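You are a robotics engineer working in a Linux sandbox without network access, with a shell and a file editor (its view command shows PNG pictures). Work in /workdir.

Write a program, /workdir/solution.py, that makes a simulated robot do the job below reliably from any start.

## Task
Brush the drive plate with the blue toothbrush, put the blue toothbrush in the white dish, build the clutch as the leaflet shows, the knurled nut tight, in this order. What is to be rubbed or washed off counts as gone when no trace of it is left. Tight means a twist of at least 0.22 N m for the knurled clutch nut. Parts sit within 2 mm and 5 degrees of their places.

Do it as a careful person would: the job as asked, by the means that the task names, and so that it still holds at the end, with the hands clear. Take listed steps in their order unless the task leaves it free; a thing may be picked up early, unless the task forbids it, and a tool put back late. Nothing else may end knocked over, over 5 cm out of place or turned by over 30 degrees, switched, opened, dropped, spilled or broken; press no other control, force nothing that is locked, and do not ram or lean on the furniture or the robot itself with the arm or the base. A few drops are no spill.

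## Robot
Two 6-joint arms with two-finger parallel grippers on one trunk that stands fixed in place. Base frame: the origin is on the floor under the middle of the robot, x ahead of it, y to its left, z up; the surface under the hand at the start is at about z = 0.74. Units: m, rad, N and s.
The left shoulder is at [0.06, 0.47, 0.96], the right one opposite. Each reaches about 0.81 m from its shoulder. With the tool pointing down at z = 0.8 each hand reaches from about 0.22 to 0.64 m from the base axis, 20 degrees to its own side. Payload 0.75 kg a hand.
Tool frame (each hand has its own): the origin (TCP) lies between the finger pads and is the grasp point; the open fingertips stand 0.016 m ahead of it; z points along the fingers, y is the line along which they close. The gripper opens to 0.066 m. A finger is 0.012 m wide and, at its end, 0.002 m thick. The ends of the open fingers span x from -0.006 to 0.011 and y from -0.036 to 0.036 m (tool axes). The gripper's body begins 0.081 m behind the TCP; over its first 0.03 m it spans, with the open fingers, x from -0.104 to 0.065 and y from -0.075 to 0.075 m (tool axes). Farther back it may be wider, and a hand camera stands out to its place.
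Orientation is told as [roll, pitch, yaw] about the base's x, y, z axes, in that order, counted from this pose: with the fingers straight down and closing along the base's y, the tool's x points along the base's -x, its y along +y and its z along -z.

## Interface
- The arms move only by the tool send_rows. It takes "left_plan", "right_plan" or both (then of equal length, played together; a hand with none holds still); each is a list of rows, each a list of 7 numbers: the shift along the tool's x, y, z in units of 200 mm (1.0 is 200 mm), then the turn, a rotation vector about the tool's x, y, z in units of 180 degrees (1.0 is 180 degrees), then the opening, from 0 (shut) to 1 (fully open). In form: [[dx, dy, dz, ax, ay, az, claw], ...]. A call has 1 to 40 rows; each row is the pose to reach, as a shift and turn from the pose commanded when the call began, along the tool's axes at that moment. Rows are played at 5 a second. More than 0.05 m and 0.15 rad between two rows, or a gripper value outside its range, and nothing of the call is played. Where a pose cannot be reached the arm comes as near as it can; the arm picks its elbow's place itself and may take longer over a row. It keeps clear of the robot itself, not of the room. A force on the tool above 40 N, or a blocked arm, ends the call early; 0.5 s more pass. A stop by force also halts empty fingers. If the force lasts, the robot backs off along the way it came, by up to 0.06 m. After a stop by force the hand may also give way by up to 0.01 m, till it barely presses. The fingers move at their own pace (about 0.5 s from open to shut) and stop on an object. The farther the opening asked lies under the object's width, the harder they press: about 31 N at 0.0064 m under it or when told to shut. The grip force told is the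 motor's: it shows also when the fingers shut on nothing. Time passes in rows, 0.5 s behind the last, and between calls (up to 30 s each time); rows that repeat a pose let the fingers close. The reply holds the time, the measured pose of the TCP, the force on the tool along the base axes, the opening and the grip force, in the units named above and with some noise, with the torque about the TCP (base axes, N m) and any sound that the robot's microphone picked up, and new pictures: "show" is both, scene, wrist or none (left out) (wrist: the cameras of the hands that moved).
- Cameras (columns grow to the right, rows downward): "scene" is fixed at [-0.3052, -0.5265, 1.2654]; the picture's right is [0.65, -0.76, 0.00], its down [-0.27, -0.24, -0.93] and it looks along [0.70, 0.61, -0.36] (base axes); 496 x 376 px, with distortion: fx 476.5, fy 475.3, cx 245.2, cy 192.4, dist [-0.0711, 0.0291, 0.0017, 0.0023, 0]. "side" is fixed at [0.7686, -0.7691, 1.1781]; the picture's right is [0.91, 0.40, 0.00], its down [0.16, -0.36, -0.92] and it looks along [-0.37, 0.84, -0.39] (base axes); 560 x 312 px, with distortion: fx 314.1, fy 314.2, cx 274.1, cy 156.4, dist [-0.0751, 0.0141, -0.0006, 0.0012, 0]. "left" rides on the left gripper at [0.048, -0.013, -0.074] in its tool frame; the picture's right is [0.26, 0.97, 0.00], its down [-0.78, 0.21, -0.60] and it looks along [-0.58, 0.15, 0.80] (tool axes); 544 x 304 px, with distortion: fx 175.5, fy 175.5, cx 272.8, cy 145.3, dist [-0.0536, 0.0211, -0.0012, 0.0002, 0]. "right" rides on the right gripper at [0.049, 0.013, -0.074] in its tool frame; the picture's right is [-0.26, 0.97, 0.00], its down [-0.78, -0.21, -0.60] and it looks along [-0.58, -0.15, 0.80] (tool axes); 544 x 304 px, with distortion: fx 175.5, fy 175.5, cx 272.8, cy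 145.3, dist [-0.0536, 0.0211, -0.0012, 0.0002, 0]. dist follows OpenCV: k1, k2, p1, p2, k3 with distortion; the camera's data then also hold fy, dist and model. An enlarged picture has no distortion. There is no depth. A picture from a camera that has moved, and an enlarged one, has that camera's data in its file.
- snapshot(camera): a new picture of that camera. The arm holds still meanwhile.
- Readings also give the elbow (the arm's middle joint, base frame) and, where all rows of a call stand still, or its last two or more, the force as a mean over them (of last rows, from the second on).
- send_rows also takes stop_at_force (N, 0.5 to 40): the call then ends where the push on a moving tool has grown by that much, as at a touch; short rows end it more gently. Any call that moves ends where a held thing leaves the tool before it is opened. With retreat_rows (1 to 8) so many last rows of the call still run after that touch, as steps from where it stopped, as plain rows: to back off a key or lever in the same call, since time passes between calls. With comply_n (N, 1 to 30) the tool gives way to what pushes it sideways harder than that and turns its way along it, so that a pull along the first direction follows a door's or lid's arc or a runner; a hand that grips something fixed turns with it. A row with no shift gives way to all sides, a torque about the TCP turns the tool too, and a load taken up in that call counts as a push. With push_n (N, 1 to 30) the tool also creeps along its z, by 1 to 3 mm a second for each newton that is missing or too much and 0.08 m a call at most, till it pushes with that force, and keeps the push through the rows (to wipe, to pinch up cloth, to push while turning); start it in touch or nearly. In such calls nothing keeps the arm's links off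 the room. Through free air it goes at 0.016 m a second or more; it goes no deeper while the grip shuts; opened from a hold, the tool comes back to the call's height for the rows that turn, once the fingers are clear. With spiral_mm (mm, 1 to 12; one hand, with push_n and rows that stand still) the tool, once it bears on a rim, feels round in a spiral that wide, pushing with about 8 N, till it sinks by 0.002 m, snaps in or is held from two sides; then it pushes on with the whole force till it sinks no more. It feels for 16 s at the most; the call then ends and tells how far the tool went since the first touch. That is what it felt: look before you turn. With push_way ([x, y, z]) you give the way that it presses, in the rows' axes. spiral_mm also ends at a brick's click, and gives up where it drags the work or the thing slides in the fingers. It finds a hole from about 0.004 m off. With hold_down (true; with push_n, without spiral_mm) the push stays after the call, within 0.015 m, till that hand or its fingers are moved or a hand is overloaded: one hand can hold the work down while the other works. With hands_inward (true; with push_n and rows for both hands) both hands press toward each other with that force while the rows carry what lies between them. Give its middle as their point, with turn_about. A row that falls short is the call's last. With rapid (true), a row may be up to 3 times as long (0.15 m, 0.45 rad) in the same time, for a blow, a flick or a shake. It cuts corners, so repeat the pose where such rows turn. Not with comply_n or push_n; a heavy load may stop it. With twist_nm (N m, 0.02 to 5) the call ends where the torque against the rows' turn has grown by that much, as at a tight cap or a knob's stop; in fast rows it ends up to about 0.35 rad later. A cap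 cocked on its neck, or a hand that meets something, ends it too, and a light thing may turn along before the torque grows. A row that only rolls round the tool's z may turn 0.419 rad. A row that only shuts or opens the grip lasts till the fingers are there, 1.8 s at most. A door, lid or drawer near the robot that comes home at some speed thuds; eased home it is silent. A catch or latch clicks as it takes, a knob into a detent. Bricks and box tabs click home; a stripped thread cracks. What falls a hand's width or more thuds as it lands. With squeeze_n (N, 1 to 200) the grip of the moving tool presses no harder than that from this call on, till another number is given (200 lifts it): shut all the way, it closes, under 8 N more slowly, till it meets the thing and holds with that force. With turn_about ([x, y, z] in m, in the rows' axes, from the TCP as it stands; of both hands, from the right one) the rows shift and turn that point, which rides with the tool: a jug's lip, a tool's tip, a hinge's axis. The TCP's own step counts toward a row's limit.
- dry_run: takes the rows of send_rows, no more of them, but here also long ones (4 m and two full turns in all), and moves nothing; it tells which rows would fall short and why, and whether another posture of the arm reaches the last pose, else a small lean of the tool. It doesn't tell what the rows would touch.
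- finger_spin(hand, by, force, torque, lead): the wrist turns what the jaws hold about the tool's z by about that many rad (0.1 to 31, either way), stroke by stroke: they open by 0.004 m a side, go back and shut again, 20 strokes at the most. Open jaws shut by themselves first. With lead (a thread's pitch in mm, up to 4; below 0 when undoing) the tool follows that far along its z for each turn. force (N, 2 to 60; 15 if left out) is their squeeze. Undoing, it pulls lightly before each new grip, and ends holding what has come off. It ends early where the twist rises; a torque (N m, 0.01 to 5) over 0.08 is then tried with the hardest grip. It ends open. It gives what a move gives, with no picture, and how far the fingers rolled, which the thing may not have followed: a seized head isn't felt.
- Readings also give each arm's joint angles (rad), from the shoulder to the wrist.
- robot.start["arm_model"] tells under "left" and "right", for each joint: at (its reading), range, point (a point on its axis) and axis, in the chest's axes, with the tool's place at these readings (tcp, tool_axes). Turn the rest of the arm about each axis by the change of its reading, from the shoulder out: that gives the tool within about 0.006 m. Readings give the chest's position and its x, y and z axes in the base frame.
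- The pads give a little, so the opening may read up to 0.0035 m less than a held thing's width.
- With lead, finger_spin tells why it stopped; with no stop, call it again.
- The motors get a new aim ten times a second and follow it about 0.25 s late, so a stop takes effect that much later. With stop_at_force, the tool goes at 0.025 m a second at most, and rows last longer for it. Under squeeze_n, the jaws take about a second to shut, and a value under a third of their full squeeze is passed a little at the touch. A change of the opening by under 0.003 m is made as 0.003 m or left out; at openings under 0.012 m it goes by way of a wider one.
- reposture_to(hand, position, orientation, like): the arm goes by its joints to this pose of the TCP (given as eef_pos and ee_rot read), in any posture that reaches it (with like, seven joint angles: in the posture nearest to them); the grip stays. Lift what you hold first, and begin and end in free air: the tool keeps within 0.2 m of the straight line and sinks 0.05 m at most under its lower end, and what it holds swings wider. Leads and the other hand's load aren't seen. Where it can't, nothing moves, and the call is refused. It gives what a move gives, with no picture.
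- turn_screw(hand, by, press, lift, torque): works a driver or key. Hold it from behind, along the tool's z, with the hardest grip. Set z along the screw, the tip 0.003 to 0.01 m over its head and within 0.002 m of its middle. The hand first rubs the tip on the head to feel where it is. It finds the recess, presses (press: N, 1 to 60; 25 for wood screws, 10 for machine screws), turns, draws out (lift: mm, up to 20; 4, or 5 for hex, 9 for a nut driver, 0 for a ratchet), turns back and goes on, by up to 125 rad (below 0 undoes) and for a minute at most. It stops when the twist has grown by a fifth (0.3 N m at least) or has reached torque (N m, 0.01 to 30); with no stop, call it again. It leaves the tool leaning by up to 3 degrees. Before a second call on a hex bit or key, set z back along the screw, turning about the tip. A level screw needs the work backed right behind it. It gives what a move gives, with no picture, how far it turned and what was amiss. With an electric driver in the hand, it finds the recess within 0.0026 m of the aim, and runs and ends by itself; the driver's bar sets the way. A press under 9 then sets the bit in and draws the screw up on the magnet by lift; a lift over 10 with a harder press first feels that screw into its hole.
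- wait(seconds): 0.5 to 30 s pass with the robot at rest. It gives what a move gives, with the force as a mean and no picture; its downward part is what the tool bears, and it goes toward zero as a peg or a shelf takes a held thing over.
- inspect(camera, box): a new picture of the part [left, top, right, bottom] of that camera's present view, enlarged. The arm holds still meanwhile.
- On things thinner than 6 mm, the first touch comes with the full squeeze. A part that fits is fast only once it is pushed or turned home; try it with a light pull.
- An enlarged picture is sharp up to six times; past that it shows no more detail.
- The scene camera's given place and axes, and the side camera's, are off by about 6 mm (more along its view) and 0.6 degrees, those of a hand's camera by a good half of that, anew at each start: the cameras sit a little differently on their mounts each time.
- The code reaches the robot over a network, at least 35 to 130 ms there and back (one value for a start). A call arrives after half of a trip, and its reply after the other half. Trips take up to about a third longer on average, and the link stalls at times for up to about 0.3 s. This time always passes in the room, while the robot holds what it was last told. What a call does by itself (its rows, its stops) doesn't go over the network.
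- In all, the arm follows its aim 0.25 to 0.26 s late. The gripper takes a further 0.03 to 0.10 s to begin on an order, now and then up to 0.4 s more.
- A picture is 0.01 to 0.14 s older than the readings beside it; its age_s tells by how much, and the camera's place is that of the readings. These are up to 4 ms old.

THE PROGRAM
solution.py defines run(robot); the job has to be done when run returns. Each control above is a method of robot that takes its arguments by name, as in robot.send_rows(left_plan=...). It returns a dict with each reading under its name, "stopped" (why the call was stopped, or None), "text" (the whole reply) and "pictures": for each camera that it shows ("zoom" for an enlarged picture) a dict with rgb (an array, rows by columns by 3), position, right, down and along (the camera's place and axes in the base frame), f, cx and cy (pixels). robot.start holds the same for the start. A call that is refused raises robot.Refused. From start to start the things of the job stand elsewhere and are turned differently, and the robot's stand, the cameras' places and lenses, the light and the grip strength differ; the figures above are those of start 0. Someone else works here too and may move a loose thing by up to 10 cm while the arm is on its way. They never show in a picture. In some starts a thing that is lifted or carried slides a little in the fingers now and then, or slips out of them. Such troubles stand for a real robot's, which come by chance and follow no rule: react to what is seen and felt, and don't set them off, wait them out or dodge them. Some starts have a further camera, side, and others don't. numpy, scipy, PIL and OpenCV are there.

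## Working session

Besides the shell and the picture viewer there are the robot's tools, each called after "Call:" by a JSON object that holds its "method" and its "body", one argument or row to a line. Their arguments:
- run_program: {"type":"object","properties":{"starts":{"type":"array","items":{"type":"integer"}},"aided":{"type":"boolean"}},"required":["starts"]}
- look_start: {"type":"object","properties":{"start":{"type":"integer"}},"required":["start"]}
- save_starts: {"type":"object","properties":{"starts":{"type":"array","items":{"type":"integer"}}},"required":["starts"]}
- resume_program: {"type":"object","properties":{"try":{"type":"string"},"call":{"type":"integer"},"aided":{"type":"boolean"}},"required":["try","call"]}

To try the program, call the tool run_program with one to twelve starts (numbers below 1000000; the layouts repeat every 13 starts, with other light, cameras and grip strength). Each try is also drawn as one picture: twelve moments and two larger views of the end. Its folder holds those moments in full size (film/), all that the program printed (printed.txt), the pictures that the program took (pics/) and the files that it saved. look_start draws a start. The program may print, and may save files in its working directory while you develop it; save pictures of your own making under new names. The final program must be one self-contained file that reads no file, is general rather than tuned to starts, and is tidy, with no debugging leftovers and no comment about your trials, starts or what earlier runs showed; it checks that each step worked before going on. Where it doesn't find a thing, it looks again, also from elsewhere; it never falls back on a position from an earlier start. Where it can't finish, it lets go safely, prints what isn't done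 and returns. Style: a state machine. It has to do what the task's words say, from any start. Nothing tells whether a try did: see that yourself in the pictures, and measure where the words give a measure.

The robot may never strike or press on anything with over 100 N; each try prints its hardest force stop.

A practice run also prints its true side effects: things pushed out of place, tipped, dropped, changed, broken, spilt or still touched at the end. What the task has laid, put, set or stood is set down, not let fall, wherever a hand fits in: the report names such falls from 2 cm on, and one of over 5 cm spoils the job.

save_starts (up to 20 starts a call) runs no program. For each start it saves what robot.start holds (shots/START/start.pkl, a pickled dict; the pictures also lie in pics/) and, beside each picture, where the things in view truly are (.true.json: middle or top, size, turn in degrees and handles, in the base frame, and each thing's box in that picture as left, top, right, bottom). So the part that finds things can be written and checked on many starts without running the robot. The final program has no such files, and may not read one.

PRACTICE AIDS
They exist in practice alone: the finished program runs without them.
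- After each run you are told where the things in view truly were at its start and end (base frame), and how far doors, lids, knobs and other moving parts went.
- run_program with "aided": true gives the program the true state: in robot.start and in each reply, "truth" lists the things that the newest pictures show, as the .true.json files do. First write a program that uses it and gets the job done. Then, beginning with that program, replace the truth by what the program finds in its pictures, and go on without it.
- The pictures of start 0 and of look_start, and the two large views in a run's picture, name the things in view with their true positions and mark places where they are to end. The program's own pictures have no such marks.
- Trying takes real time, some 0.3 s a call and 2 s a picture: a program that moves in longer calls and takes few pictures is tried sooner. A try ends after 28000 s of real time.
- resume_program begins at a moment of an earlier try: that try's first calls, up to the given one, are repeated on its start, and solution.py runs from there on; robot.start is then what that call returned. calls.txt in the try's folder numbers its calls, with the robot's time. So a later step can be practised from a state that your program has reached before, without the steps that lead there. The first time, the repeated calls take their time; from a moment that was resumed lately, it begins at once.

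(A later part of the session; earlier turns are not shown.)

```bash
cd /workdir && cat src/m_job.py; cat exp/dev3.py; cat mk.py; cat lay.py | head -40
```

```text
# ----------------------------------------------------------------------------- the job

# Heights on the jig.
HUB_TOP, PLATE_TOP, SHAFT_TOP, STUD_TOP = 55 * MM, 86.6 * MM, 88.5 * MM, 102.5 * MM
NUT_ON, NUT_HOME, PITCH = 97.5 * MM, 90 * MM, 1.25 * MM
# The parts in the leaflet's order, with the heights of their undersides.
STEPS = ([(FRICTION, 45.8 * MM), (STEEL, 49.8 * MM), (FRICTION, 51.8 * MM), (PLATE, 52.4 * MM)]
         + [(SPRING, 55.4 * MM)] * 7 + [(COVER, 77.6 * MM), (NUT, NUT_ON)])
# The rims that a part has to pass on its way down, and the play that it has there.
GATES = {PLATE: [(STUD_TOP, 2 * MM), (SHAFT_TOP, 1.2 * MM)], COVER: [(PLATE_TOP, 1.2 * MM)],
         NUT: [(STUD_TOP, 1 * MM)]}


class Job(Team):
    """The state machine. Each state is a method that returns the next one. After a mishap the
    job takes up again at its phase: the state that decides what the present task still needs."""

    PATIENCE = 30               # states that may pass without progress

    def __init__(self, robot):
        super().__init__(robot)
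        self.phase, self.tries = self.calibrate_left, 0
        self.shots = []
        self.stained = list(spokes(8, FIRST_SECTOR + np.pi / 8))    # where the plate is still to be brushed
        self.rounds = 0
        self.seating = None         # the part that was let go on the jig, and its place there
        self.misfits = 0            # times that the part in the hand was offered to its place
        self.turned = 0.0
        self.undone = ["brush the drive plate", "put the toothbrush in the dish", "build the clutch",
                       "tighten the nut"]

    def run(self):
        state = self.phase
        while state:
            self.tries += 1
            if self.tries > self.PATIENCE:
                state = self.begin(self.give_up) if self.phase not in (self.give_up, self.finish) else None
            try:
                state = state and state()
            except Exception as trouble:
                print(f"Trouble: {trouble}.")
                self.note(trouble)
                state = self.recover
        print("Not done: " + "; ".join(self.undone) + "." if self.undone else "The job is done.")

    def note(self, trouble):
        pass

    def begin(self, phase, done=None):
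        """Go on to a phase, having made progress."""
        self.phase, self.tries = phase, 0
        if done:
            self.undone.remove(done)
        return phase

    def recover(self):
        """Draw the hand that was at work straight up and clear."""
        hand = self.out
        hand.ease()
        if not hand.held and hand.claw == 0:
            hand.grip(hand.width + 12 * MM)
        lift = max(20 * MM, self.world.lift(move(hand.tool, hand.bulk())))
        if hand.tool[2, 3] < TABLE + 0.16:
            hand.need(hand.slide(hand.raised(hand.tool, lift), 6 * MM))
        if hand.held:
            hand.check_hold(3)
        return self.phase

    def give_up(self):
        """Put down what is still held."""
        for hand in self.hands:
            if hand.held and self.tries < 8:
                self.lay_brush() if hand.held.kind is BRUSH else self.put_down(hand)
            elif hand.held:
                self.use(hand).slide(shifted(hand.tool, UP * (TABLE - hand.tool[2, 3])), 4 * MM, stop_at_force=10)
                hand.release(hand.width + 10 * MM, 50 * MM)
        return self.begin(self.finish)

    def finish(self):
        self.out.park()

    # -- getting to know the arms and the table

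    def first_scan(self, hand):
        self.scan(hand, SCANS[hand.name][:1])
        hand.learn_mount()
        self.shots = [shot for shot in self.shots if shot[0] is not hand] + self.scan(hand)

    def calibrate_left(self):
        self.world.things.clear()
        self.first_scan(self.left)
        jigs = Chart(self.shots, STOCK[JIG][0]).things(JIG, self.world)
        if not (jigs and self.left.calibrate(jigs[0], 0.23)):
            raise Mishap("the jig is not to be seen")
        self.world.add(jigs[0])
        self.take_stock(self.shots)
        return self.begin(self.calibrate_right)

    def calibrate_right(self):
        """The left hand sees the plate before and after the right one, in case it is moved meanwhile."""
        plate = self.find(self.left, self.loose(PLATE)[0])
        before = plate.T
        self.first_scan(self.right)
        calibrated = self.right.calibrate(plate, 0.17)
        by_right, plate.T = plate.T, before
        if not (calibrated and self.use(self.left).recognise(plate) and length(plate.T[:2, 3] - before[:2, 3]) < 4 * MM):
            raise Mishap("the drive plate is not where it was")
        self.align(plate.T[:3, 3], by_right[:3, 3])
        return self.begin(self.survey)

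    def survey(self):
        """Enter all things anew, now that the pictures fit together, and look again for those missing."""
        self.world.things = self.world.all(JIG) + self.world.all(PLATE)
        if not self.take_stock(self.shots):
            self.take_stock([shot for hand in self.hands for shot in self.scan(hand, shift=(-0.06, 0.1))])
        return self.begin(self.brush)

    # -- brushing

    def brush(self):
        hand = self.right
        if self.left.held:
            self.put_down(self.left)
        if hand.held and hand.held.kind is not BRUSH:
            self.put_down(hand)
        if not hand.held:
            return self.take_brush
        return self.rub if self.stained else self.inspect_plate

    def take_brush(self):
        hand, plate = self.right, self.loose(PLATE)[0]
        if self.phase == self.brush and self.brushing_cost(plate) > 2.5:
            return self.stage_plate
        brush = self.find(hand, self.loose(BRUSH)[0])
        if brush.level is not None and not self.world.all(BRUSH_REST):
            self.world.add(Thing(BRUSH_REST, brush.T @ flat(-21 * MM, 0, 0)))
        costs = {grip: self.planner.taking(hand, brush, grip) + min(9, self.planner.rubbing(hand, plate, grip.T))
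                 for grip in grips_for(brush)}
        if min(costs.values()) == np.inf:
            raise Mishap("the toothbrush is out of reach")
        self.take(hand, brush, min(costs, key=costs.get))
        return self.phase

    def brushing_cost(self, plate):
        brush = Thing(BRUSH, np.eye(4))
        return min(self.planner.rubbing(self.right, plate, grip.T) for grip in grips_for(brush))

    def stage_plate(self):
        """Bring the plate to where the right hand reaches all round it."""
        self.shift(self.loose(PLATE)[0], self.right, self.brushing_cost)
        return self.brush

    def rub(self):
        """Rub one part of the plate, going down until the bristles drag. The plate creeps under
        them, so it is looked at anew each time."""
        hand = self.right
        plate = self.find(hand, self.loose(PLATE)[0])
        self.use(hand).check_hold(2)
        slid = step_of(inv(hand.hold.T) @ hand.grasp)
        if length(slid[:3]) > 10 * MM or length(slid[3:]) > 18 * DEG:
            self.lay_brush()
            return self.brush
        T, half = self.planner.stroke(hand, plate, self.stained[0])
        if T is None:
            return self.stage_plate
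        toe = move(inv(hand.grasp), BRUSH_TOE)
        reach = length((move(T, toe) - hand.chain.shoulder)[:2])
        hand.travel(shifted(T, UP * 14 * MM))
        hand.need(hand.poise(shifted(T, UP * 4 * MM), toe, 1.2 * MM))
        height, lag, sets = 2.4 * MM, 0.0, 0
        while sets < 5:
            bears = lag > 4 * MM
            height -= 0.8 * MM * (not bears)
            if height < -10 * MM:
                raise Mishap("the bristles do not bear on the drive plate")
            middle = hand.joints_for(shifted(T, UP * height))
            sides = (0, -1, -1, 0, 1, 1) * (3 if bears else 1)
            hand.need(hand.send([middle + np.eye(6)[0] * side * half / reach for side in sides]))
            lag = (hand.goal[0] - hand.q[0]) * reach
            sets += bears and lag > 3 * MM
            hand.note("rub", height, lag)
        hand.need(hand.slide(hand.raised(hand.tool, 40 * MM), 8 * MM))
        self.stained.pop(0)
        return self.begin(self.brush)

    def inspect_plate(self):
        """Look at the plate from several sides for brown that is left."""
        hand = self.right
        plate, tints = self.find(hand, self.loose(PLATE)[0]), []
        for aside, lean in ((0, 0.6), (-0.9, 0.4), (0.9, 0.3), (0, 0)):
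            if self.use(hand).view(plate.middle, 0.19, aside, lean):
                view = hand.picture(plate.points, 25 * MM)
                if hand.sight(plate, 3 * MM, 3 * DEG, view):
                    tints.append(browning(view, inv(hand.camera(view)) @ plate.T))
                    hand.note("tint", tints[-1] / 10)
            if len(tints) > 1 and np.isfinite(tints).any(0).all():
                break
        if not tints:
            raise Mishap("the drive plate is not to be seen")
        brown = np.any(np.nan_to_num(tints) > CLEAN, 0).reshape(8, 2).any(1)
        self.rounds += 1
        if brown.any() and self.rounds < 4:
            self.stained = list(spokes(8, FIRST_SECTOR + np.pi / 8)[brown])
            return self.begin(self.brush)
        return self.begin(self.stow, None if brown.any() else "brush the drive plate")

    def lay_brush(self):
        """Lay the toothbrush in the dish, its bristles first."""
        hand, brush = self.right, self.right.held
        dish = self.find(hand, self.loose(DISH)[0])
        lying = pose(BRUSH_TOE, rot([0, -3 * DEG, 0])) @ pose(-BRUSH_TOE)
        places = [flat(*dish.T[:2, 3], TABLE, yaw_of(dish.T) + turn + askew * DEG) @ lying
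                  for turn in (0, np.pi) for askew in (0, -8, 8)]
        place = self.planner.place_for(self.use(hand), places, 25 * MM)
        if place is None:
            raise Mishap("the dish is out of reach")
        hand.set_down(place)
        brush.T, brush.level = place, None

    def stow(self):
        """Put the toothbrush in the dish, and see that it lies there."""
        if self.right.held:
            self.lay_brush()
        brush, dish = self.find(self.right, self.loose(BRUSH)[0]), self.find(self.right, self.loose(DISH)[0])
        if np.all(np.abs(move(inv(dish.T), brush.points)[:, :2]) < np.array([118, 48]) * MM):
            return self.begin(self.build, "put the toothbrush in the dish")
        return self.take_brush

    # -- building

    @property
    def step(self):
        return STEPS[sum(thing.fitted for thing in self.world.things)]

    def places(self):
        """The poses in which the next part may be put on the jig, and how high over them it clears the stud."""
        (kind, height), jig = self.step, self.world.one(JIG).T
        if kind is SPRING:
            standing = [spring.T[:3, 3] for spring in self.world.all(SPRING) if spring.fitted]
            return [flat(*hole[:2], jig[2, 3] + height, yaw) for hole in move(self.world.one(PLATE).T, HOLES)
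                    for yaw in HEADINGS if all(length(hole - other) > 15 * MM for other in standing)], 18 * MM
        yaws = spokes(round(2 * np.pi / kind.shape.period), KEY) if kind.shape.period else HEADINGS
        height = HUB_TOP + 2 * MM if kind in DISCS else height
        return [jig @ flat(0, 0, height, yaw) for yaw in yaws], STUD_TOP + 8 * MM - height

    def build(self):
        if self.right.held:
            self.put_down(self.right)
        if self.left.held:
            return self.fit_part
        return self.check_seat if self.seating else self.take_part

    def take_part(self):
        """Take the next part, the farthest first. What the left hand cannot use as it lies is moved first."""
        hand, (places, rise) = self.left, self.places()
        part = max(self.loose(self.step[0]),
                   key=lambda part: (part.level is None) + length(part.middle - hand.chain.shoulder))
        if self.planner.best(hand, part, places, rise)[0] or part.kind is PLATE:
            part = self.find(hand, part)
        grip = self.planner.best(hand, part, places, rise)[0]
        if grip:
            self.take(hand, part, grip)
        else:
            self.shift(part, hand, lambda part: self.planner.best(hand, part, places, rise)[2])
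        self.misfits = 0
        return self.build

    def fit_part(self):
        hand, (kind, height), (places, rise) = self.use(self.left), self.step, self.places()
        part, place = hand.held, self.planner.place_for(hand, places, rise)
        self.misfits += 1
        if place is None or self.misfits > 3:
            self.put_down(hand)
            part.known = False
            return self.build
        hand.travel(shifted(place, UP * rise) @ hand.grasp)
        hand.check_hold(2)
        fit = self.fit_disc if kind in DISCS else self.fit_spring if kind is SPRING else self.fit_on_shaft
        self.seating = part, fit(place, height)
        hand.release(hand.width + (6 if kind in DISCS else 9) * MM, 57 * MM if kind in DISCS else 38 * MM)
        return self.check_seat

    def line_up(self, base, place, rim):
        """Hold the part just over the rim that it has to pass, and see both from there.
        `place` gives the part's pose at a height, from the pose of its base."""
        hand = self.left
        hand.need(hand.poise(place(rim + 4 * MM) @ hand.grasp, inv(hand.grasp)[:3, 3]))
        hand.check_hold(1)
        hand.sight(base, 0.7 * MM, 0.4 * DEG)
        hand.need(hand.poise(place(rim + 4 * MM) @ hand.grasp, inv(hand.grasp)[:3, 3]))

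    def fit_disc(self, place, height):
        """The inner finger stops on the hub, so the disc goes on with its far side low and drops the rest."""
        hand, jig = self.left, self.world.one(JIG)
        yaw = yaw_of(inv(jig.T) @ place)

        def dipped(lift):
            tips = move(hand.grasp, finger_points(hand.width)[:16])
            near = unit(np.r_[tips.mean(0)[:2], 0])
            inner = (tips @ near).min()
            top = HUB_TOP + max(0.0, 0.6 * MM - tips[:, 2].min())
            dip = np.clip((top - height - 0.8 * MM) / (inner + 50 * MM), 0, 5 * DEG)
            tilted = pose(UP * (top - dip * inner + lift), rot(np.cross(near, UP) * dip))
            return jig.T @ flat(0, 0, 0, yaw) @ tilted

        hand.need(hand.slide(dipped(18 * MM) @ hand.grasp, 8 * MM))
        self.line_up(jig, dipped, 4 * MM)
        bias = np.zeros(3)
        for attempt in range(8):
            hand.need(hand.stroke(shifted(dipped(-0.5 * MM), bias) @ hand.grasp, 10 * MM))
            miss = hand.held_miss(dipped(0))
            hand.note("disc", miss, yaw_of(inv(dipped(0)) @ hand.tool @ inv(hand.grasp)), dipped(0))
            if length(miss[:2]) < (0.5 + 0.05 * attempt) * MM and miss[2] < (1.2 + 0.1 * attempt) * MM:
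                break
            bias[:2] -= 0.5 * miss[:2]
        return jig.T @ flat(0, 0, height, yaw)

    def fit_spring(self, place, height):
        hand, plate = self.left, self.world.one(PLATE)
        hole = (inv(plate.T) @ place)[:3, 3] * [1, 1, 0]

        def at(z):
            return flat(*move(plate.T, hole + UP * z), yaw_of(place))

        self.line_up(plate, at, FACE)
        if not hand.enter(at(FACE - 0.35 * MM), 4.5 * MM, 0.9 * MM):
            raise Mishap("the spring does not go into its hole")
        hand.settle(at(2 * MM))
        return at(3 * MM)

    def fit_on_shaft(self, place, height):
        hand, jig, kind = self.left, self.world.one(JIG), self.left.held.kind
        yaw, top = yaw_of(inv(jig.T) @ place), GATES[kind][0][0]

        def at(z, twist=0):
            return jig.T @ flat(0, 0, z, yaw + twist * DEG)

        hand.need(hand.slide(at(top + 10 * MM) @ hand.grasp, 6 * MM))
        self.line_up(jig, at, top)
        if not all(hand.enter(at(rim), 5.5 * MM, play) for rim, play in GATES[kind]):
            raise Mishap(f"the {kind.name} does not go onto the shaft")
        twists = (0, 3, -3, 6, -6) if kind is PLATE else (0,)
        if not any(hand.settle(at(height, twist)) < 2.5 * MM for twist in twists):
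            raise Mishap(f"the {kind.name} does not go home")
        return at(height)

    def sits(self, part, seat):
        """Whether a part is seen at its seat, from where the hand is or else from two more sides.
        If not, it is left at the pose in which it was seen last."""
        hand, seen = self.use(self.left), seat
        for side, doubt in ((None, 0.7 * MM), ((0, 0.1), 1 * MM), ((0.9, 0.4), 4 * MM)):
            part.T, part.level = seat, None
            if (not side or hand.view(part.middle, 0.12 + 0.8 * part.kind.radius, *side)) and hand.sight(
                    part, doubt, 3 * DEG):
                seen, off = part.T, inv(seat) @ part.T
                if length(off[:2, 3]) < 2 * MM and abs(off[2, 3]) + 0.5 * part.kind.radius * tilt_of(off) < 2.3 * MM:
                    return True
        part.T = seen
        return False

    def check_seat(self):
        part, seat = self.seating
        sits, self.seating = self.sits(part, seat), None
        if not sits:
            raise Mishap(f"the {part.kind.name} does not sit in its place")
        part.T, part.level, part.fitted = flat(*part.T[:2, 3], seat[2, 3], yaw_of(part.T)), seat[2, 3], True
        if part.kind is NUT:
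            return self.begin(self.tighten, "build the clutch")
        return self.begin(self.build)

    # -- tightening

    def tighten(self):
        """Turn the nut stroke by stroke, until it has twice in a row withstood the wrist."""
        hand, jig, nut = self.use(self.left), self.world.one(JIG), self.world.one(NUT)
        travel = 2 * np.pi * (NUT_ON - NUT_HOME) / PITCH

        def at(yaw, lift=0.0):
            height = max(NUT_HOME, NUT_ON - PITCH * (self.turned + first - yaw) / (2 * np.pi))
            return flat(*move(jig.T, UP * (height + lift)), yaw) @ grasp

        grasp, first, last = self.planner.turns(hand, nut)
        hand.claw = NUT_OPENING / OPENING
        hand.travel(at(first, 30 * MM))
        hand.sight(jig, 0.7 * MM, 0.4 * DEG)
        hand.need(hand.poise(at(first, 6 * MM)))
        stops = 0
        while stops < 2:
            if length(hand.miss(at(first, 0.5 * MM))) > 1.5 * MM:
                hand.need(hand.poise(at(first, 0.5 * MM), within=1.2 * MM))
            hand.ease()
            hand.grip(0)
            if abs(hand.width - 2 * NUT.radius + 1.5 * MM) > 3.5 * MM:
                raise Mishap("the fingers missed the knurled nut")
            slow = stops > 0 or self.turned > travel + 1.5
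            yaws = np.arange(first, max(last, first - 1) if slow else last, -0.03 if slow else -0.13)[1:]
            twist = 0.36 if slow and self.turned < travel + 4 else 0.26
            arrived = hand.send([hand.joints_for(at(yaw, -0.6 * MM)) for yaw in yaws], twist_nm=twist)
            hand.need(arrived or hand.says("the torque grew"))
            stroke = (first - yaw_of(hand.tool @ inv(grasp)) + 0.5) % (2 * np.pi) - 0.5
            hand.note("turn", stroke / DEG / 1e3, self.turned / DEG / 1e3, twist, hand.miss(at(first - stroke)), hand.torque)
            self.turned += max(0.0, stroke)
            stops = 0 if arrived or self.turned < travel - 2 else stops + 1
            hand.grip(NUT_OPENING, 3)
            if stops < 2:
                back = np.linspace(first - stroke, first + 0.03, 2 + int(abs(stroke) / 0.35))[1:]
                lift = PITCH * (first - back) / (2 * np.pi) * (self.turned < travel)
                hand.need(hand.send([hand.joints_for(at(yaw, z + 0.5 * MM)) for yaw, z in zip(back, lift)]
                                    + [hand.joints_for(at(first, 0.5 * MM))] * 2, rapid=True))
            self.tries += 0.25
            if self.tries > self.PATIENCE:
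                raise Mishap("the knurled nut does not come tight")
        hand.release(NUT_OPENING, 38 * MM)
        if not self.sits(nut, jig.T @ flat(0, 0, NUT_HOME)):
            self.turned = travel - 2 * np.pi * max(0.0, nut.T[2, 3] - jig.T[2, 3] - NUT_HOME) / PITCH
            raise Mishap("the knurled nut is not down on the cover")
        return self.begin(self.finish, "tighten the nut")


def run(robot):
    Job(robot).run()

import re, pickle, time, builtins, traceback, sys
np.set_printoptions(precision=2,suppress=True,linewidth=170)
_out=open('out.txt','w')
def print(*a,**k): builtins.print(*a,**k,file=_out,flush=True)
NAMES={FRICTION:'friction disc',STEEL:'steel disc',PLATE:'drive plate',COVER:'spring cover',NUT:'knurled clutch nut',SPRING:'clutch spring',BRUSH:'blue toothbrush',BRUSH_REST:'brush rest',DISH:'brush dish'}
def truth(reply,name):
    t=reply.get('truth',[]); t=t if isinstance(t,list) else t['things']
    return [x for x in t if x['name']==name]
def mm(T): return np.r_[T[:3,3]*1e3,rotvec(T)/DEG]
def desc(arm,T): return 't%2.0f h%4.0f s%.3f'%(tilt_of(T)/DEG,wrap(np.arctan2(-T[0,1],T[1,1])-arm.bearing(T[:3,3]))/DEG,arm.chain.stretch(inv(arm.base)@T))
LOG=[]; MOVES=[]; BaseHand=Hand
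class Spy:
    """keeps the truth of the last picture"""
    def __init__(s,r): s.r=r; s.start=r.start; s.last={}; s.Refused=r.Refused
    def inspect(s,**k): s.last=s.r.inspect(**k); return s.last
    def __getattr__(s,n): return getattr(s.r,n)
class Hand(BaseHand):
    def read(self,reply):
        super().read(reply)
        odd=[l for l in reply.get('text','').split('\n') if l and not re.fullmatch(r'stops so far: \d+, the hardest at \d+ N',l) and not l.startswith(('time','left_','right_','chest','left joints','right joints'))]
        if odd and reply is not self.robot.start: print('   TEXT',' | '.join(odd)[:200])
    def send(s,route,learn=None,**o):
        lag=s.lag.copy(); ok=super().send(route,learn,**o); MOVES.append(dict(hand=s.name,route=np.array(route),q=s.q,side=s.side.copy(),lag=lag,learn=learn,ok=ok,held=s.held and s.held.kind.name,force=s.force,aim=s.aim,t=s.reply['time'],by=sys._getframe(2).f_code.co_name)); return ok
    def keep(s,tag,v,items=(),**more):
        im=v.rgb[:,:,::-1].copy()
        for sh,T,col in items:
            _,px,_,w,_=v.outline(sh,T)
            for u in px[w>0][::2]: cv2.circle(im,tuple(np.round(u*16).astype(int)),10,col,-1,cv2.LINE_AA,4)
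        cv2.imwrite('d%03d_%s.jpg'%(len(LOG),tag.replace(' ','')),im)
        LOG.append(dict(tag=tag,hand=s.name,rgb=v.rgb,f=v.f,c=v.centre,told=v.told,q=v.q,width=s.width,M=s.mount,cam=s.camera(v),Ts=[i[1] for i in items],free=np.packbits(v.free),truth=s.robot.last.get('truth'),**more))
    def true(s,kind,T):
        ts=truth(s.robot.last,NAMES.get(kind,'-')); c=move(T,UP*kind.height/2)
        if not ts: return ''
        t=min(ts,key=lambda t:length(np.array(t.get('centre',t.get('top')))-c)); p=np.array(t.get('centre',t.get('top')))
        return 'T(%d,%d,%d) d%s y%d/%d t%s'%(*np.round((p-UP*TABLE)*1e3),np.round((c-p)*1e3).astype(int),t['yaw'],round(yaw_of(T)/DEG),t.get('tilt'))
    def note(s,what,*a):
        if what in('sight','hold'):
            v,kind,fit,T,*w=a; s.keep(what+'_'+kind.name,v,[(kind.shape,fit.T,(0,255,255))],prior=T,by=sys._getframe(2).f_code.co_name,share=fit.share)
            print('  %d %s %s %.2f %.2f %d'%(len(LOG)-1,what,kind.name,fit.score,fit.share,fit.count),np.round(mm(inv(T)@s.camera(v)@fit.T),1),'w%.1f wide %.2f'%(s.width*1e3,w[0].share) if what=='hold' else '',s.true(kind,s.camera(v)@fit.T))
        elif what=='disc': print('  disc',a[0]*1e3,'yaw %.1f dip %.1f'%(a[1]/DEG,tilt_of(a[2])/DEG),s.force)
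        elif what=='rub': print(' %.1f/%.1f'%(a[0]*1e3,a[1]*1e3),end='')
        elif what=='tint': print('  tint',' '.join('%3.0f'%(x*1e3) for x in a[0]))
        else: print('  '+what,*[np.round(np.array(x)*1e3,1) for x in a],s.force,'w%.1f'%(s.width*1e3))
    def take(s,thing,grip):
        print('  grip',s.name,desc(s,thing.T@grip.T),'w%.0f'%(grip.width*1e3),'flush'*grip.flush); super().take(thing,grip)
class Dev(Job):
    def note(s,trouble):
        if not isinstance(trouble,Mishap): print(traceback.format_exc())
    def scan(s,hand,*a,**k):
        shots=super().scan(hand,*a,**k)
        for _,v in shots: hand.keep('survey',v)
        return shots
    def take_stock(s,shots):
        r=super().take_stock(shots); print('  stock',r,' '.join('%s(%d,%d)'%(t.kind.name[:6],*(t.T[:2,3]*1e3)) for t in s.world.things)); return r
def _traced(name):
    f=getattr(Job,name)
    def g(s,*a):
        print('\n=='[name not in('rub','inspect_plate'):],name,'t=%.0f'%max(h.reply['time'] for h in s.hands),'cpu %.0f'%time.process_time(),s.step[0].name if name in('take_part','fit_part') else ''); return f(s,*a)
    setattr(Dev,name,g)
for _n in 'recover give_up finish calibrate_left calibrate_right survey take_brush stage_plate rub inspect_plate stow take_part fit_part check_seat tighten shift search put_down'.split(): _traced(_n)
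_stroke,_turns,_place=Planner.stroke,Planner.turns,Planner.place_for
def _s(s,hand,plate,angle):
    T,half=_stroke(s,hand,plate,angle)
    if T is not None: p=move(inv(plate.T)@T@inv(hand.grasp),BRUSH_TOE); print('  stroke want %.0f at %.0f r%.0f half %.0f'%(wrap(angle)/DEG,np.arctan2(p[1],p[0])/DEG,length(p[:2])*1e3,half*1e3),desc(hand,T))
    return T,half
def _t(s,hand,nut):
    g,a,b=_turns(s,hand,nut); print('  turns tilt %.0f range %.0f'%(tilt_of(g)/DEG,(a-b)/DEG)); return g,a,b
def _p(s,hand,places,rise):
    p=_place(s,hand,places,rise); print('  place',p is not None and desc(hand,p@hand.grasp)); return p
Planner.stroke,Planner.turns,Planner.place_for=_s,_t,_p
def run(robot):
    j=Dev(Spy(robot))
    try: j.run()
    except BaseException: print(traceback.format_exc())
    finally: pickle.dump(dict(log=LOG,moves=MOVES,errors={a.name:a.errors for a in j.hands},start=robot.start),open('log.pkl','wb'))
"""mk.py exp/x.py : solution.py = src modules + that file"""
import sys,glob
mods=sorted(glob.glob('/workdir/src/[a-z]_*.py'))
open('/workdir/solution.py','w').write(''.join(open(f).read() for f in mods+sys.argv[1:]))
import json,glob,numpy as np
def layout(s):
    T={}
    for f in sorted(glob.glob(f'/workdir/shots/{s}/pics/*.true.json')):
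        for t in json.load(open(f))['things']:
            c=t.get('centre',t.get('top')); T[(t['name'],round(c[0],2),round(c[1],2))]=t
    return list(T.values())
if __name__=='__main__':
    for s in range(13):
        L=layout(s); out=[]
        for t in sorted(L,key=lambda t:t['name']):
            c=t.get('centre',t.get('top')); n=t['name']
            n={'blue toothbrush':'B','drive plate':'P','brush dish':'D','friction disc':'F','steel disc':'S','clutch spring':'s','spring cover':'C','knurled clutch nut':'N'}.get(n,n)
            if 'rest' in n: continue
            out.append('%s(%d,%d%s)'%(n,c[0]*1e3,c[1]*1e3,'' if n in 'sCN' else ';%d'%t['yaw']))
        print(s,' '.join(out))
```

```bash
cd /workdir && nproc && free -g && python3 mk.py exp/dev3.py && cat mock.py && (for l in 0 1 2 3 4 5 6 7 8 9 10 11 12; do echo $l; done | xargs -P 4 -I{} sh -c 'timeout 500 python3 mock.py {} > /tmp/mock_{}.log 2>&1'); for l in 0 1 2 3 4 5 6 7 8 9 10 11 12; do echo "== $l"; tail -n 2 /tmp/mock_$l.log; grep -c Trouble /tmp/mock/$l/out.txt; tail -n 2 /tmp/mock/$l/out.txt; done
```

```text
2
               total        used        free      shared  buff/cache   available
Mem:               3           0           3           0           0           3
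Swap:              0           0           0
"""kinematic stand-in (blank pictures, faked detection): python3 mock.py layout"""
import sys,pickle,json,os,copy,numpy as np,cv2
from scipy.spatial.transform import Rotation as Ro
FD=np.diag([-1.,1,-1])
JIGS={0:(.52,.22),1:(.62,.07),2:(.47,.17),3:(.57,.12),4:(.47,.17),5:(.52,.22),6:(.47,.12),7:(.52,.12),8:(.52,.12),9:(.52,.12),10:(.47,.12),11:(.52,.17),12:(.52,.22)}
class Refused(Exception): pass
def frames():
    f=sys._getframe()
    while f: yield f; f=f.f_back
class Mock:
    Refused=Refused
    def __init__(s,lay):
        s.start=pickle.load(open(f'/workdir/shots/{lay}/start.pkl','rb')); th={}
        for c in s.start['pictures']:
            for t in json.load(open(f'/workdir/shots/{lay}/pics/000_{c}.true.json'))['things']: th[(t['name'],str(t.get('centre')))]=t
        s.truth=list(th.values()); s.r={k:v for k,v in s.start.items() if k!='pictures'}; s.T={}; s.M={}; s.calls=0; s.pics=0
        for h in('left','right'):
            T=np.eye(4); T[:3,3]=s.r[h+'_eef_pos']; T[:3,:3]=Ro.from_euler('xyz',s.r[h+'_ee_rot']).as_matrix()@FD; s.T[h]=T
            p=s.start['pictures'][h]; C=np.eye(4); C[:3,3]=p['position']; C[:3,:3]=np.c_[p['right'],p['down'],p['along']]; s.M[h]=np.linalg.inv(T)@C
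    def reply(s,**k):
        for h,T in s.T.items(): s.r[h+'_eef_pos']=T[:3,3].copy(); s.r[h+'_ee_rot']=Ro.from_matrix(T[:3,:3]@FD).as_euler('xyz')
        s.calls+=1; s.r['time']+=.15; s.r['text']=''; s.r['stopped']=None; return dict(s.r,**k)
    def send_rows(s,left_plan=None,right_plan=None,**o):
        for h,plan in(('left',left_plan),('right',right_plan)):
            if plan is None: continue
            assert 1<=len(plan)<=40; last=np.eye(4)
            for row in plan:
                D=np.eye(4); D[:3,3]=np.array(row[:3])*.2; D[:3,:3]=Ro.from_rotvec(np.array(row[3:6])*np.pi).as_matrix(); d=np.linalg.inv(last)@D; last=D
                rv=Ro.from_matrix(d[:3,:3]).as_rotvec(); a=np.linalg.norm(rv); t=np.linalg.norm(d[:3,3]); k=3 if o.get('rapid') else 1
                if t>.05*k or not 0<=row[6]<=1 or (a>.15*k and not(a<.419 and np.linalg.norm(rv[:2])<1e-3 and t<1e-3)): raise Refused('row %.3f %s'%(t,rv))
            s.T[h]=s.T[h]@last; s.r[h+'_width']=row[6]*.066 if row[6]>0 else s.closed(h); n=len(plan)
        s.r['time']+=.2*n+.5; r=s.reply()
        for f in frames():
            if f.f_code.co_name=='rub' and 'lag' in f.f_locals and f.f_locals['height']<0 and 'sides' in f.f_locals and f.f_locals['sets']<5:
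                a=-.007/.6; R=Ro.from_rotvec([0,0,a]).as_matrix(); c=np.array([.06,-.47,0]); r['right_eef_pos']=c+R@(r['right_eef_pos']-c); r['right_ee_rot']=Ro.from_matrix(R@s.T['right'][:3,:3]@FD).as_euler('xyz')
            if f.f_code.co_name=='tighten' and 'twist_nm' in o and f.f_locals['self'].turned>37: r['text']='the torque grew; commanded pose is now'
        return r
    def closed(s,h):
        for f in frames():
            if f.f_code.co_name=='take' and 'grip' in f.f_locals: s.__dict__[h]=f.f_locals['grip'].width
        return s.__dict__[h]
    def wait(s,seconds): s.r['time']+=seconds; return s.reply()
    def pic(s,cam,box=None):
        p=dict(s.start['pictures'][cam]); s.pics+=1
        if cam in s.T:
            C=s.T[cam]@s.M[cam]; p.update(position=C[:3,3],right=C[:3,0],down=C[:3,1],along=C[:3,2],rgb=np.full_like(p['rgb'],90))
        if box is not None:
            z=p['rgb'].shape[1]/(box[2]-box[0]); p.update(f=p['f']*z,cx=(p['cx']-box[0])*z,cy=(p['cy']-box[1])*z)
        return p
    def snapshot(s,camera): return s.reply(pictures={camera:s.pic(camera)})
    def inspect(s,camera,box): return s.reply(pictures={'zoom':s.pic(camera,box)})
def fakes(G,m,lay):
    globals().update({k:v for k,v in G.items() if k not in('print','run','__name__')})
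    def fake(view,shape,T,spread,others=()):
        f=Fit(T,.9,100,np.eye(6)*1e6); f.score=.5; return f
    class FakeChart:
        def __init__(s,*a): pass
        def things(s,kind,world):
            out=[]
            if kind is JIG: out=[Thing(JIG,flat(*JIGS[lay],TABLE))]
            if kind is LEAFLET: out=[Thing(LEAFLET,flat(JIGS[lay][0]+.19,JIGS[lay][1],TABLE)@pose(axes=rot([0,.436,0])))]
            for t in m.truth:
                if t['name']==NAMES.get(kind):
                    c=t.get('centre',t.get('top')); z=TABLE+REST*(kind in DISCS); th=Thing(kind,flat(c[0],c[1],z,t['yaw']*DEG+(np.pi/2 if kind is DISH else 0)),z); out.append(th)
                    if kind in DISCS: th.rest=Thing(DISC_REST,flat(c[0],c[1],TABLE,t['yaw']*DEG))
            if kind is SPRING: out+=[Thing(SPRING,flat(.3+.05*k,.6,TABLE)) for k in range(7-len(out))]
            return [t for t in out if world.vacancy(kind,t.T[:2,3])>0]
    G['locate']=fake; G['Chart']=FakeChart; G['browning']=lambda v,T:np.zeros(16); G['refine']=lambda shape,T,*a,**k:fake(0,0,T,0); G['BaseHand'].learn_mount=lambda s:None; G['Hand'].keep=lambda *a,**k:None
    init=Arm.__init__
    def still(s,*a): init(s,*a); s.lag*=0
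    Arm.__init__=still; Arm.learn=lambda s,t:None
if __name__=='__main__':
    lay=int(sys.argv[1]); src=open('/workdir/solution.py').read(); d=f'/tmp/mock/{lay}'; os.makedirs(d,exist_ok=True); os.chdir(d); G={}; exec(compile(src,'/workdir/solution.py','exec'),G)
    m=Mock(lay); fakes(G,m,lay); G['run'](m); print(lay,'time %.0f'%m.r['time'],'calls',m.calls,'pics',m.pics,open('out.txt').read().strip().split('\n')[-1])
== 0
0 time 1277 calls 544 pics 148 The job is done.
0
== finish t=1266 cpu 20 
The job is done.
== 1
1 time 1560 calls 672 pics 161 The job is done.
0
== finish t=1547 cpu 64 
The job is done.
== 2
2 time 1266 calls 545 pics 148 The job is done.
0
== finish t=1255 cpu 19 
The job is done.
== 3
3 time 1477 calls 603 pics 157 The job is done.
0
== finish t=1465 cpu 71 
The job is done.
== 4
4 time 1225 calls 539 pics 148 The job is done.
0
== finish t=1214 cpu 18 
The job is done.
== 5
5 time 1100 calls 475 pics 143 Not done: build the clutch; tighten the nut.
10
== finish t=1089 cpu 60 
Not done: build the clutch; tighten the nut.
== 6
6 time 1236 calls 542 pics 148 The job is done.
0
== finish t=1224 cpu 19 
The job is done.
== 7
7 time 1345 calls 569 pics 152 The job is done.
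0
== finish t=1331 cpu 21 
The job is done.
== 8
8 time 1322 calls 563 pics 152 The job is done.
0
== finish t=1308 cpu 21 
The job is done.
== 9
9 time 1381 calls 583 pics 157 The job is done.
0
== finish t=1367 cpu 81 
The job is done.
== 10
10 time 1330 calls 565 pics 152 The job is done.
0
== finish t=1318 cpu 20 
The job is done.
== 11
11 time 1406 calls 585 pics 158 The job is done.
0
== finish t=1394 cpu 27 
The job is done.
== 12
12 time 1161 calls 486 pics 145 Not done: build the clutch; tighten the nut.
10
== finish t=1150 cpu 47 
Not done: build the clutch; tighten the nut.
```

```bash
cd /workdir && for l in 5 12; do grep -v -E '^  ([0-9]+ (sight|hold)|peck|take|closed|settle|disc)' /tmp/mock/$l/out.txt | cut -c1-200 | grep -v '^$' | tail -n 62 | head -n 36; done; for l in 0 1 2 3 4 5 6 7 8 9 10 11 12; do echo "-- $l"; grep -E 'stroke want' /tmp/mock/$l/out.txt | awk '{printf "%s>%s %s h%s %s %s| ", $3,$5,$6,$8,$9,$NF}'; echo; grep -E 'turns|== (shift|stage|put_down)' /tmp/mock/$l/out.txt | tr '\n' ';'; echo; done
```

```text
== fit_part t=1022 cpu 24 spring
  place t 0 h  -1 s0.567
  -1 hold spring 0.50 0.90 100 [ 0.  0. -0.  0. -0. -0.] w10.4 wide 0.90 
  -1 hold spring 0.50 0.90 100 [-0.  0.  0.  0.  0.  0.] w10.4 wide 0.90 
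  -1 sight drive plate 0.50 0.90 100 [ 0.  0. -0.  0.  0.  0.]  
== check_seat t=1047 cpu 25 
  -1 sight spring 0.50 0.90 100 [ 0.  0. -0.  0.  0.  0.]  
== take_part t=1047 cpu 25 spring cover
  -1 sight spring cover 0.50 0.90 100 [-0. -0.  0.  0.  0.  0.]  
  grip left t 0 h   2 s0.380 w40 
  -1 sight spring cover 0.50 0.90 100 [ 0.  0. -0.  0.  0.  0.]  
  -1 hold spring cover 0.50 0.90 100 [-0. -0.  0. -0.  0. -0.] w40.0 wide 0.90 
== fit_part t=1065 cpu 25 spring cover
  place t 0 h  -1 s0.532
  -1 hold spring cover 0.50 0.90 100 [-0. -0.  0. -0. -0.  0.] w40.0 wide 0.90 
  -1 hold spring cover 0.50 0.90 100 [ 0. -0. -0. -0. -0.  0.] w40.0 wide 0.90 
  -1 sight jig 0.50 0.90 100 [-0.  0.  0.  0.  0.  0.]  
== check_seat t=1085 cpu 25 
  -1 sight spring cover 0.50 0.90 100 [ 0. -0. -0.  0.  0.  0.]  
== take_part t=1085 cpu 25 knurled nut
== shift t=1085 cpu 26 
Trouble: the knurled nut is out of reach.
== recover t=1085 cpu 29 
== take_part t=1087 cpu 29 knurled nut
== shift t=1087 cpu 29 
Trouble: the knurled nut is out of reach.
== recover t=1087 cpu 33 
== take_part t=1089 cpu 33 knurled nut
== shift t=1089 cpu 33 
Trouble: the knurled nut is out of reach.
== recover t=1089 cpu 36 
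== take_part t=1089 cpu 36 knurled nut
== shift t=1089 cpu 37 
Trouble: the knurled nut is out of reach.
== recover t=1089 cpu 40 
== take_part t=1089 cpu 40 knurled nut
== fit_part t=1087 cpu 19 spring
  place t 0 h  -1 s0.566
  -1 hold spring 0.50 0.90 100 [ 0.  0. -0.  0.  0.  0.] w10.4 wide 0.90 
  -1 hold spring 0.50 0.90 100 [ 0. -0.  0.  0.  0.  0.] w10.4 wide 0.90 
  -1 sight drive plate 0.50 0.90 100 [-0.  0.  0.  0.  0.  0.]  
== check_seat t=1110 cpu 19 
  -1 sight spring 0.50 0.90 100 [-0.  0. -0.  0.  0.  0.]  
== take_part t=1110 cpu 19 spring cover
  -1 sight spring cover 0.50 0.90 100 [-0.  0. -0.  0.  0.  0.]  
  grip left t 0 h   4 s0.359 w40 
  -1 sight spring cover 0.50 0.90 100 [-0.  0. -0.  0.  0.  0.]  
  -1 hold spring cover 0.50 0.90 100 [ 0. -0. -0.  0.  0.  0.] w40.0 wide 0.90 
== fit_part t=1127 cpu 19 spring cover
  place t 0 h  -1 s0.532
  -1 hold spring cover 0.50 0.90 100 [ 0. -0. -0. -0. -0.  0.] w40.0 wide 0.90 
  -1 hold spring cover 0.50 0.90 100 [-0. -0. -0.  0. -0.  0.] w40.0 wide 0.90 
  -1 sight jig 0.50 0.90 100 [-0.  0. -0.  0.  0.  0.]  
== check_seat t=1146 cpu 20 
  -1 sight spring cover 0.50 0.90 100 [-0.  0. -0.  0.  0.  0.]  
== take_part t=1146 cpu 20 knurled nut
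== shift t=1146 cpu 20 
Trouble: the knurled nut is out of reach.
== recover t=1146 cpu 23 
== take_part t=1148 cpu 23 knurled nut
== shift t=1148 cpu 23 
Trouble: the knurled nut is out of reach.
== recover t=1148 cpu 25 
== take_part t=1150 cpu 25 knurled nut
== shift t=1150 cpu 26 
Trouble: the knurled nut is out of reach.
== recover t=1150 cpu 28 
== take_part t=1150 cpu 28 knurled nut
== shift t=1150 cpu 28 
Trouble: the knurled nut is out of reach.
== recover t=1150 cpu 31 
== take_part t=1150 cpu 31 knurled nut
-- 0
18>18 r42 h13 t13 s0.576| 64>64 r42 h13 t13 s0.520| 108>109 r38 h20 t13 s0.491| 154>154 r38 h20 t13 s0.488| -162>-162 r42 h13 t13 s0.501| -116>-117 r42 h13 t13 s0.543| -71>-72 r42 h13 t13 s0.584| -26>-8 r42 h13 t13 s0.588| 
  turns tilt 0 range 270;
-- 1
18>18 r42 h13 t s0.556| 64>64 r42 h13 t s0.512| 108>108 r38 h20 t s0.488| 154>154 r38 h20 t s0.486| -162>-162 r42 h13 t s0.505| -116>-117 r42 h13 t s0.551| -71>-72 r42 h20 t s0.584| -26>-26 r46 h20 t s0.580| 
== shift t=634 cpu 4 ;== shift t=795 cpu 12 ;== shift t=909 cpu 48 ;  turns tilt 45 range 80;
-- 2
18>18 r42 h16 t13 s0.489| 64>64 r42 h13 t13 s0.534| 108>109 r42 h13 t13 s0.575| 154>153 r46 h20 t13 s0.587| -162>-162 r42 h13 t13 s0.568| -116>-117 r42 h13 t13 s0.512| -71>-72 r38 h20 t13 s0.483| -26>-27 r38 h20 t13 s0.475| 
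  turns tilt 0 range 270;
-- 3
18>19 r46 h20 t13 s0.584| 64>64 r46 h13 t13 s0.560| 108>108 r42 h13 t13 s0.529| 154>153 r42 h16 t13 s0.484| -162>-162 r38 h20 t13 s0.472| -116>-116 r42 h20 t13 s0.478| -71>-71 r42 h13 t13 s0.520| -26>-26 r42 h13 t13 s0.566| 
== shift t=649 cpu 4 ;== shift t=804 cpu 11 ;  turns tilt 35 range 140;
-- 4
18>18 r42 h13 t s0.554| 64>63 r42 h16 t s0.508| 108>108 r38 h20 t s0.490| 154>154 r38 h20 t s0.494| -162>-161 r42 h13 t s0.518| -116>-116 r42 h13 t s0.562| -71>-71 r46 h20 t s0.585| -26>-26 r42 h20 t s0.588| 
  turns tilt 0 range 270;
-- 5
18>18 r46 h20 t13 s0.575| 64>63 r42 h20 t13 s0.584| 108>108 r42 h13 t13 s0.542| 154>154 r42 h16 t13 s0.481| -162>-162 r38 h20 t13 s0.465| -116>-117 r38 h20 t13 s0.470| -71>-80 r42 h13 t13 s0.487| -26>-27 r42 h13 t13 s0.553| 
== stage_plate t=199 cpu 1 ;== shift t=199 cpu 1 ;== shift t=1085 cpu 26 ;== shift t=1087 cpu 29 ;== shift t=1089 cpu 33 ;== shift t=1089 cpu 37 ;== shift t=1089 cpu 40 ;== shift t=1089 cpu 44 ;== shift t=1089 cpu 47 ;== shift t=1089 cpu 50 ;== shift t=1089 cpu 53 ;== shift t=1089 cpu 57 ;
-- 6
18>19 r42 h13 t s0.555| 64>63 r46 h20 t s0.575| 108>108 r42 h20 t s0.573| 154>153 r42 h13 t s0.537| -162>-162 r42 h16 t s0.491| -116>-117 r42 h20 t s0.473| -71>-71 r42 h20 t s0.482| -26>-26 r42 h13 t s0.517| 
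  turns tilt 0 range 270;
-- 7
18>19 r42 h13 t s0.499| 64>63 r42 h16 t s0.461| 108>108 r38 h20 t s0.449| 154>154 r38 h16 t s0.459| -162>-161 r42 h13 t s0.493| -116>-116 r46 h13 t s0.525| -71>-72 r46 h20 t s0.548| -26>-27 r42 h20 t s0.543| 
== shift t=640 cpu 4 ;  turns tilt 0 range 270;
-- 8
18>19 r38 h20 t s0.467| 64>63 r38 h20 t s0.460| 108>108 r42 h16 t s0.474| 154>153 r42 h13 t s0.521| -162>-162 r42 h20 t s0.556| -116>-116 r46 h20 t s0.557| -71>-72 r42 h13 t s0.537| -26>-26 r42 h13 t s0.499| 
== shift t=631 cpu 3 ;  turns tilt 0 range 270;
-- 9
18>18 r42 h20 t s0.560| 64>64 r42 h13 t s0.523| 108>108 r42 h16 t s0.477| 154>154 r38 h20 t s0.465| -162>-162 r38 h20 t s0.476| -116>-116 r42 h13 t s0.508| -71>-71 r42 h13 t s0.545| -26>-26 r46 h20 t s0.563| 
== shift t=631 cpu 3 ;== shift t=773 cpu 11 ;  turns tilt 0 range 270;
-- 10
18>19 r42 h13 t s0.513| 64>64 r42 h20 t s0.544| 108>108 r46 h20 t s0.540| 154>154 r42 h13 t s0.515| -162>-162 r42 h13 t s0.471| -116>-117 r38 h20 t s0.448| -71>-72 r38 h20 t s0.447| -26>-27 r42 h13 t s0.466| 
== shift t=636 cpu 4 ;  turns tilt 0 range 270;
-- 11
18>18 r38 h20 t23 s0.509| 64>64 r42 h13 t23 s0.519| 108>108 r46 h13 t23 s0.568| 154>153 r42 h20 t23 s0.566| -162>-162 r42 h20 t23 s0.569| -116>-116 r42 h13 t23 s0.519| -71>-71 r42 h13 t23 s0.462| -26>-27 r38 h20 t23 s0.440| 
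== stage_plate t=372 cpu 2 ;== shift t=372 cpu 2 ;== shift t=745 cpu 8 ;  turns tilt 0 range 270;
-- 12
18>18 r46 h13 t13 s0.565| 64>64 r42 h13 t13 s0.533| 108>108 r42 h16 t13 s0.490| 154>153 r38 h20 t13 s0.485| -162>-162 r38 h16 t13 s0.498| -116>-116 r42 h13 t13 s0.536| -71>-72 r46 h13 t13 s0.567| -26>-27 r46 h20 t13 s0.571| 
== stage_plate t=530 cpu 2 ;== shift t=530 cpu 2 ;== shift t=1146 cpu 20 ;== shift t=1148 cpu 23 ;== shift t=1150 cpu 26 ;== shift t=1150 cpu 28 ;== shift t=1150 cpu 31 ;== shift t=1150 cpu 34 ;== shift t=1150 cpu 36 ;== shift t=1150 cpu 39 ;== shift t=1150 cpu 42 ;== shift t=1150 cpu 45 ;
```

```bash
cd /workdir && python3 lay.py; grep -v -E '^  (-?[0-9]+ (sight|hold)|peck|take|closed|settle|disc)' /tmp/mock/12/out.txt | cut -c1-220 | grep -v '^$' | head -n 60
```

```text
0 B(425,-91;-1) D(516,-233;-61) s(588,644) s(304,544) s(342,492) s(517,97) s(529,368) s(641,242) s(585,112) P(376,10;92) F(624,383;-93) F(500,594;-87) N(382,213) C(434,395) S(602,32;-97)
1 B(496,-244;8) D(587,-354;-98) s(639,319) s(520,155) s(475,53) s(593,-34) s(451,93) s(409,363) s(529,0) P(462,-95;88) F(712,212;-92) F(658,427;-95) N(453,307) C(546,243) S(697,-146;-104)
2 B(462,-114;-8) D(495,-280;-87) s(316,533) s(382,440) s(549,113) s(286,372) s(434,360) s(380,307) s(359,647) P(371,3;-89) F(539,347;-101) F(556,535;-97) N(275,129) C(283,278) S(545,-8;-91)
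3 B(435,-189;-3) D(545,-323;-106) s(546,233) s(427,371) s(546,371) s(494,241) P(454,-68;21) F(654,312;-79) F(682,483;-88) N(396,325) C(414,114) S(649,-62;-66) white dish(545,-323;-106)
4 B(382,-130;5) D(435,-240;-85) s(331,445) s(332,385) s(613,164) s(540,62) s(554,442) s(593,324) s(619,99) P(346,5;114) F(489,343;-109) F(534,527;-98) N(385,309) C(290,178) S(556,-21;-92)
5 B(417,-87;-8) D(537,-224;-115) s(381,570) s(600,334) s(372,252) s(411,519) s(504,331) s(290,295) P(409,53;54) F(576,418;-83) F(565,552;-89) N(648,228) C(433,418) S(601,53;-61)
6 B(465,-189;17) D(481,-346;-78) s(355,419) s(571,395) s(367,595) s(607,345) s(401,343) s(361,107) s(604,126) P(339,-5;-13) F(508,296;-107) F(528,487;-106) N(323,326) C(333,221) S(525,-71;-101)
7 B(438,-199;-2) D(439,-312;-78) s(662,230) s(533,373) s(373,439) s(435,417) s(684,355) s(352,500) s(403,455) P(358,-50;122) F(583,262;-92) F(551,500;-71) N(636,151) C(432,319) S(556,-103;-84)
8 B(433,-212;7) D(492,-329;-84) s(279,95) s(321,332) s(327,399) s(653,209) s(318,135) s(419,440) s(409,356) P(406,-75;175) F(620,299;-79) F(537,466;-94) N(365,55) C(389,225) S(608,-97;-103)
9 B(438,-185;0) D(441,-329;-64) s(287,149) s(437,302) s(502,306) s(446,219) s(286,216) s(441,344) s(639,152) P(402,-64;71) F(579,283;-90) F(637,430;-89) N(366,304) C(369,177) S(587,-100;-97)
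10 B(355,-188;-2) D(404,-291;-87) s(573,460) s(359,258) s(284,461) s(406,237) s(268,529) s(622,508) s(435,215) P(337,-42;-31) F(549,277;-75) F(456,501;-68) N(317,316) C(307,122) S(571,-51;-111)
11 B(413,-114;-2) D(495,-284;-112) s(463,261) s(323,357) s(484,411) s(564,420) s(492,331) s(487,530) s(475,295) P(414,16;-103) F(584,332;-92) F(594,521;-115) N(396,134) C(360,245) S(579,-46;-88)
12 B(398,-86;-1) D(539,-235;-116) s(396,456) s(376,626) s(422,535) s(375,559) s(355,503) s(485,507) s(489,346) P(358,19;87) F(573,418;-86) F(579,571;-80) N(622,220) C(368,292) S(546,20;-73)
== calibrate_left t=0 cpu 0 
  stock True jig(519,219) leafle(710,220) dish(539,-235) toothb(398,-86) disc r(573,418) fricti(573,418) disc r(579,571) fricti(579,571) disc r(546,20) steel (546,20) spring(368,292) drive (358,19) knurle(622,220) spring
== calibrate_right t=94 cpu 1 
== survey t=198 cpu 1 
  stock True jig(519,219) drive (358,18) leafle(710,220) dish(539,-235) toothb(398,-86) disc r(573,418) fricti(573,418) disc r(579,571) fricti(579,571) disc r(546,20) steel (546,20) spring(368,292) knurle(622,220) spring
== take_brush t=198 cpu 1 
  grip right t25 h -44 s0.505 w12 
== rub t=236 cpu 1 
  stroke want 18 at 18 r46 half 13 t13 h -40 s0.565
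 1.6/-0.1 0.8/-0.1 -0.0/7.0 -0.0/7.0 -0.0/7.0 -0.0/7.0 -0.0/7.0 -0.0/7.0
== rub t=276 cpu 1 
  stroke want 64 at 64 r42 half 13 t13 h -41 s0.533
 1.6/-0.1 0.8/-0.1 -0.0/6.6 -0.0/6.6 -0.0/6.6 -0.0/6.6 -0.0/6.6 -0.0/6.6
== rub t=317 cpu 2 
  stroke want 108 at 108 r42 half 16 t13 h   0 s0.490
 1.6/0.0 0.8/0.0 -0.0/6.3 -0.0/6.3 -0.0/6.3 -0.0/6.3 -0.0/6.3 -0.0/6.3
== rub t=360 cpu 2 
  stroke want 154 at 153 r38 half 20 t13 h -20 s0.485
 1.6/-0.0 0.8/-0.0 -0.0/6.2 -0.0/6.2 -0.0/6.2 -0.0/6.2 -0.0/6.2 -0.0/6.2
== rub t=404 cpu 2 
  stroke want -162 at -162 r38 half 16 t13 h -20 s0.498
 1.6/-0.0 0.8/-0.0 -0.0/6.4 -0.0/6.4 -0.0/6.4 -0.0/6.4 -0.0/6.4 -0.0/6.4
== rub t=447 cpu 2 
  stroke want -116 at -116 r42 half 13 t13 h  41 s0.536
 1.6/0.1 0.8/0.1 -0.0/6.8 -0.0/6.8 -0.0/6.8 -0.0/6.8 -0.0/6.8 -0.0/6.8
== rub t=488 cpu 2 
  stroke want -71 at -72 r46 half 13 t13 h  40 s0.567
 1.6/0.1 0.8/0.1 -0.0/7.2 -0.0/7.2 -0.0/7.2 -0.0/7.2 -0.0/7.2 -0.0/7.2
== rub t=527 cpu 2 
== stage_plate t=530 cpu 2 
== shift t=530 cpu 2 
  grip left t 0 h  -6 s0.543 w28 
  set [-0.1  0.1 -0.8] [-0.2 -0.1  0.1] w28.4
== rub t=580 cpu 7 
  stroke want -26 at -27 r46 half 20 t13 h  61 s0.571
 1.6/0.1 0.8/0.1 -0.0/7.1 -0.0/7.1 -0.0/7.1 -0.0/7.1 -0.0/7.1 -0.0/7.1
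== inspect_plate t=642 cpu 7 
  tint   0   0   0   0   0   0   0   0   0   0   0   0   0   0   0   0
  tint   0   0   0   0   0   0   0   0   0   0   0   0   0   0   0   0
== stow t=655 cpu 7 
  place t28 h -39 s0.519
  set [-0.2 -0.  -0.8] [-0.5 -0.9 -0.9] w12.0
== take_part t=682 cpu 7 friction disc
  grip left t10 h   4 s0.496 w24 
== fit_part t=712 cpu 8 friction disc
  place t10 h -12 s0.482
== check_seat t=730 cpu 8 
== take_part t=730 cpu 8 steel disc
  grip left t40 h  58 s0.572 w23 
== fit_part t=749 cpu 8 steel disc
  place t40 h  89 s0.499
== check_seat t=768 cpu 9 
== take_part t=768 cpu 9 friction disc
  grip left t10 h  14 s0.492 w24 
== fit_part t=785 cpu 9 friction disc
  place t10 h -12 s0.482
== check_seat t=801 cpu 9 
== take_part t=801 cpu 9 drive plate
  grip left t 0 h -74 s0.515 w28 
== fit_part t=819 cpu 10 drive plate
```

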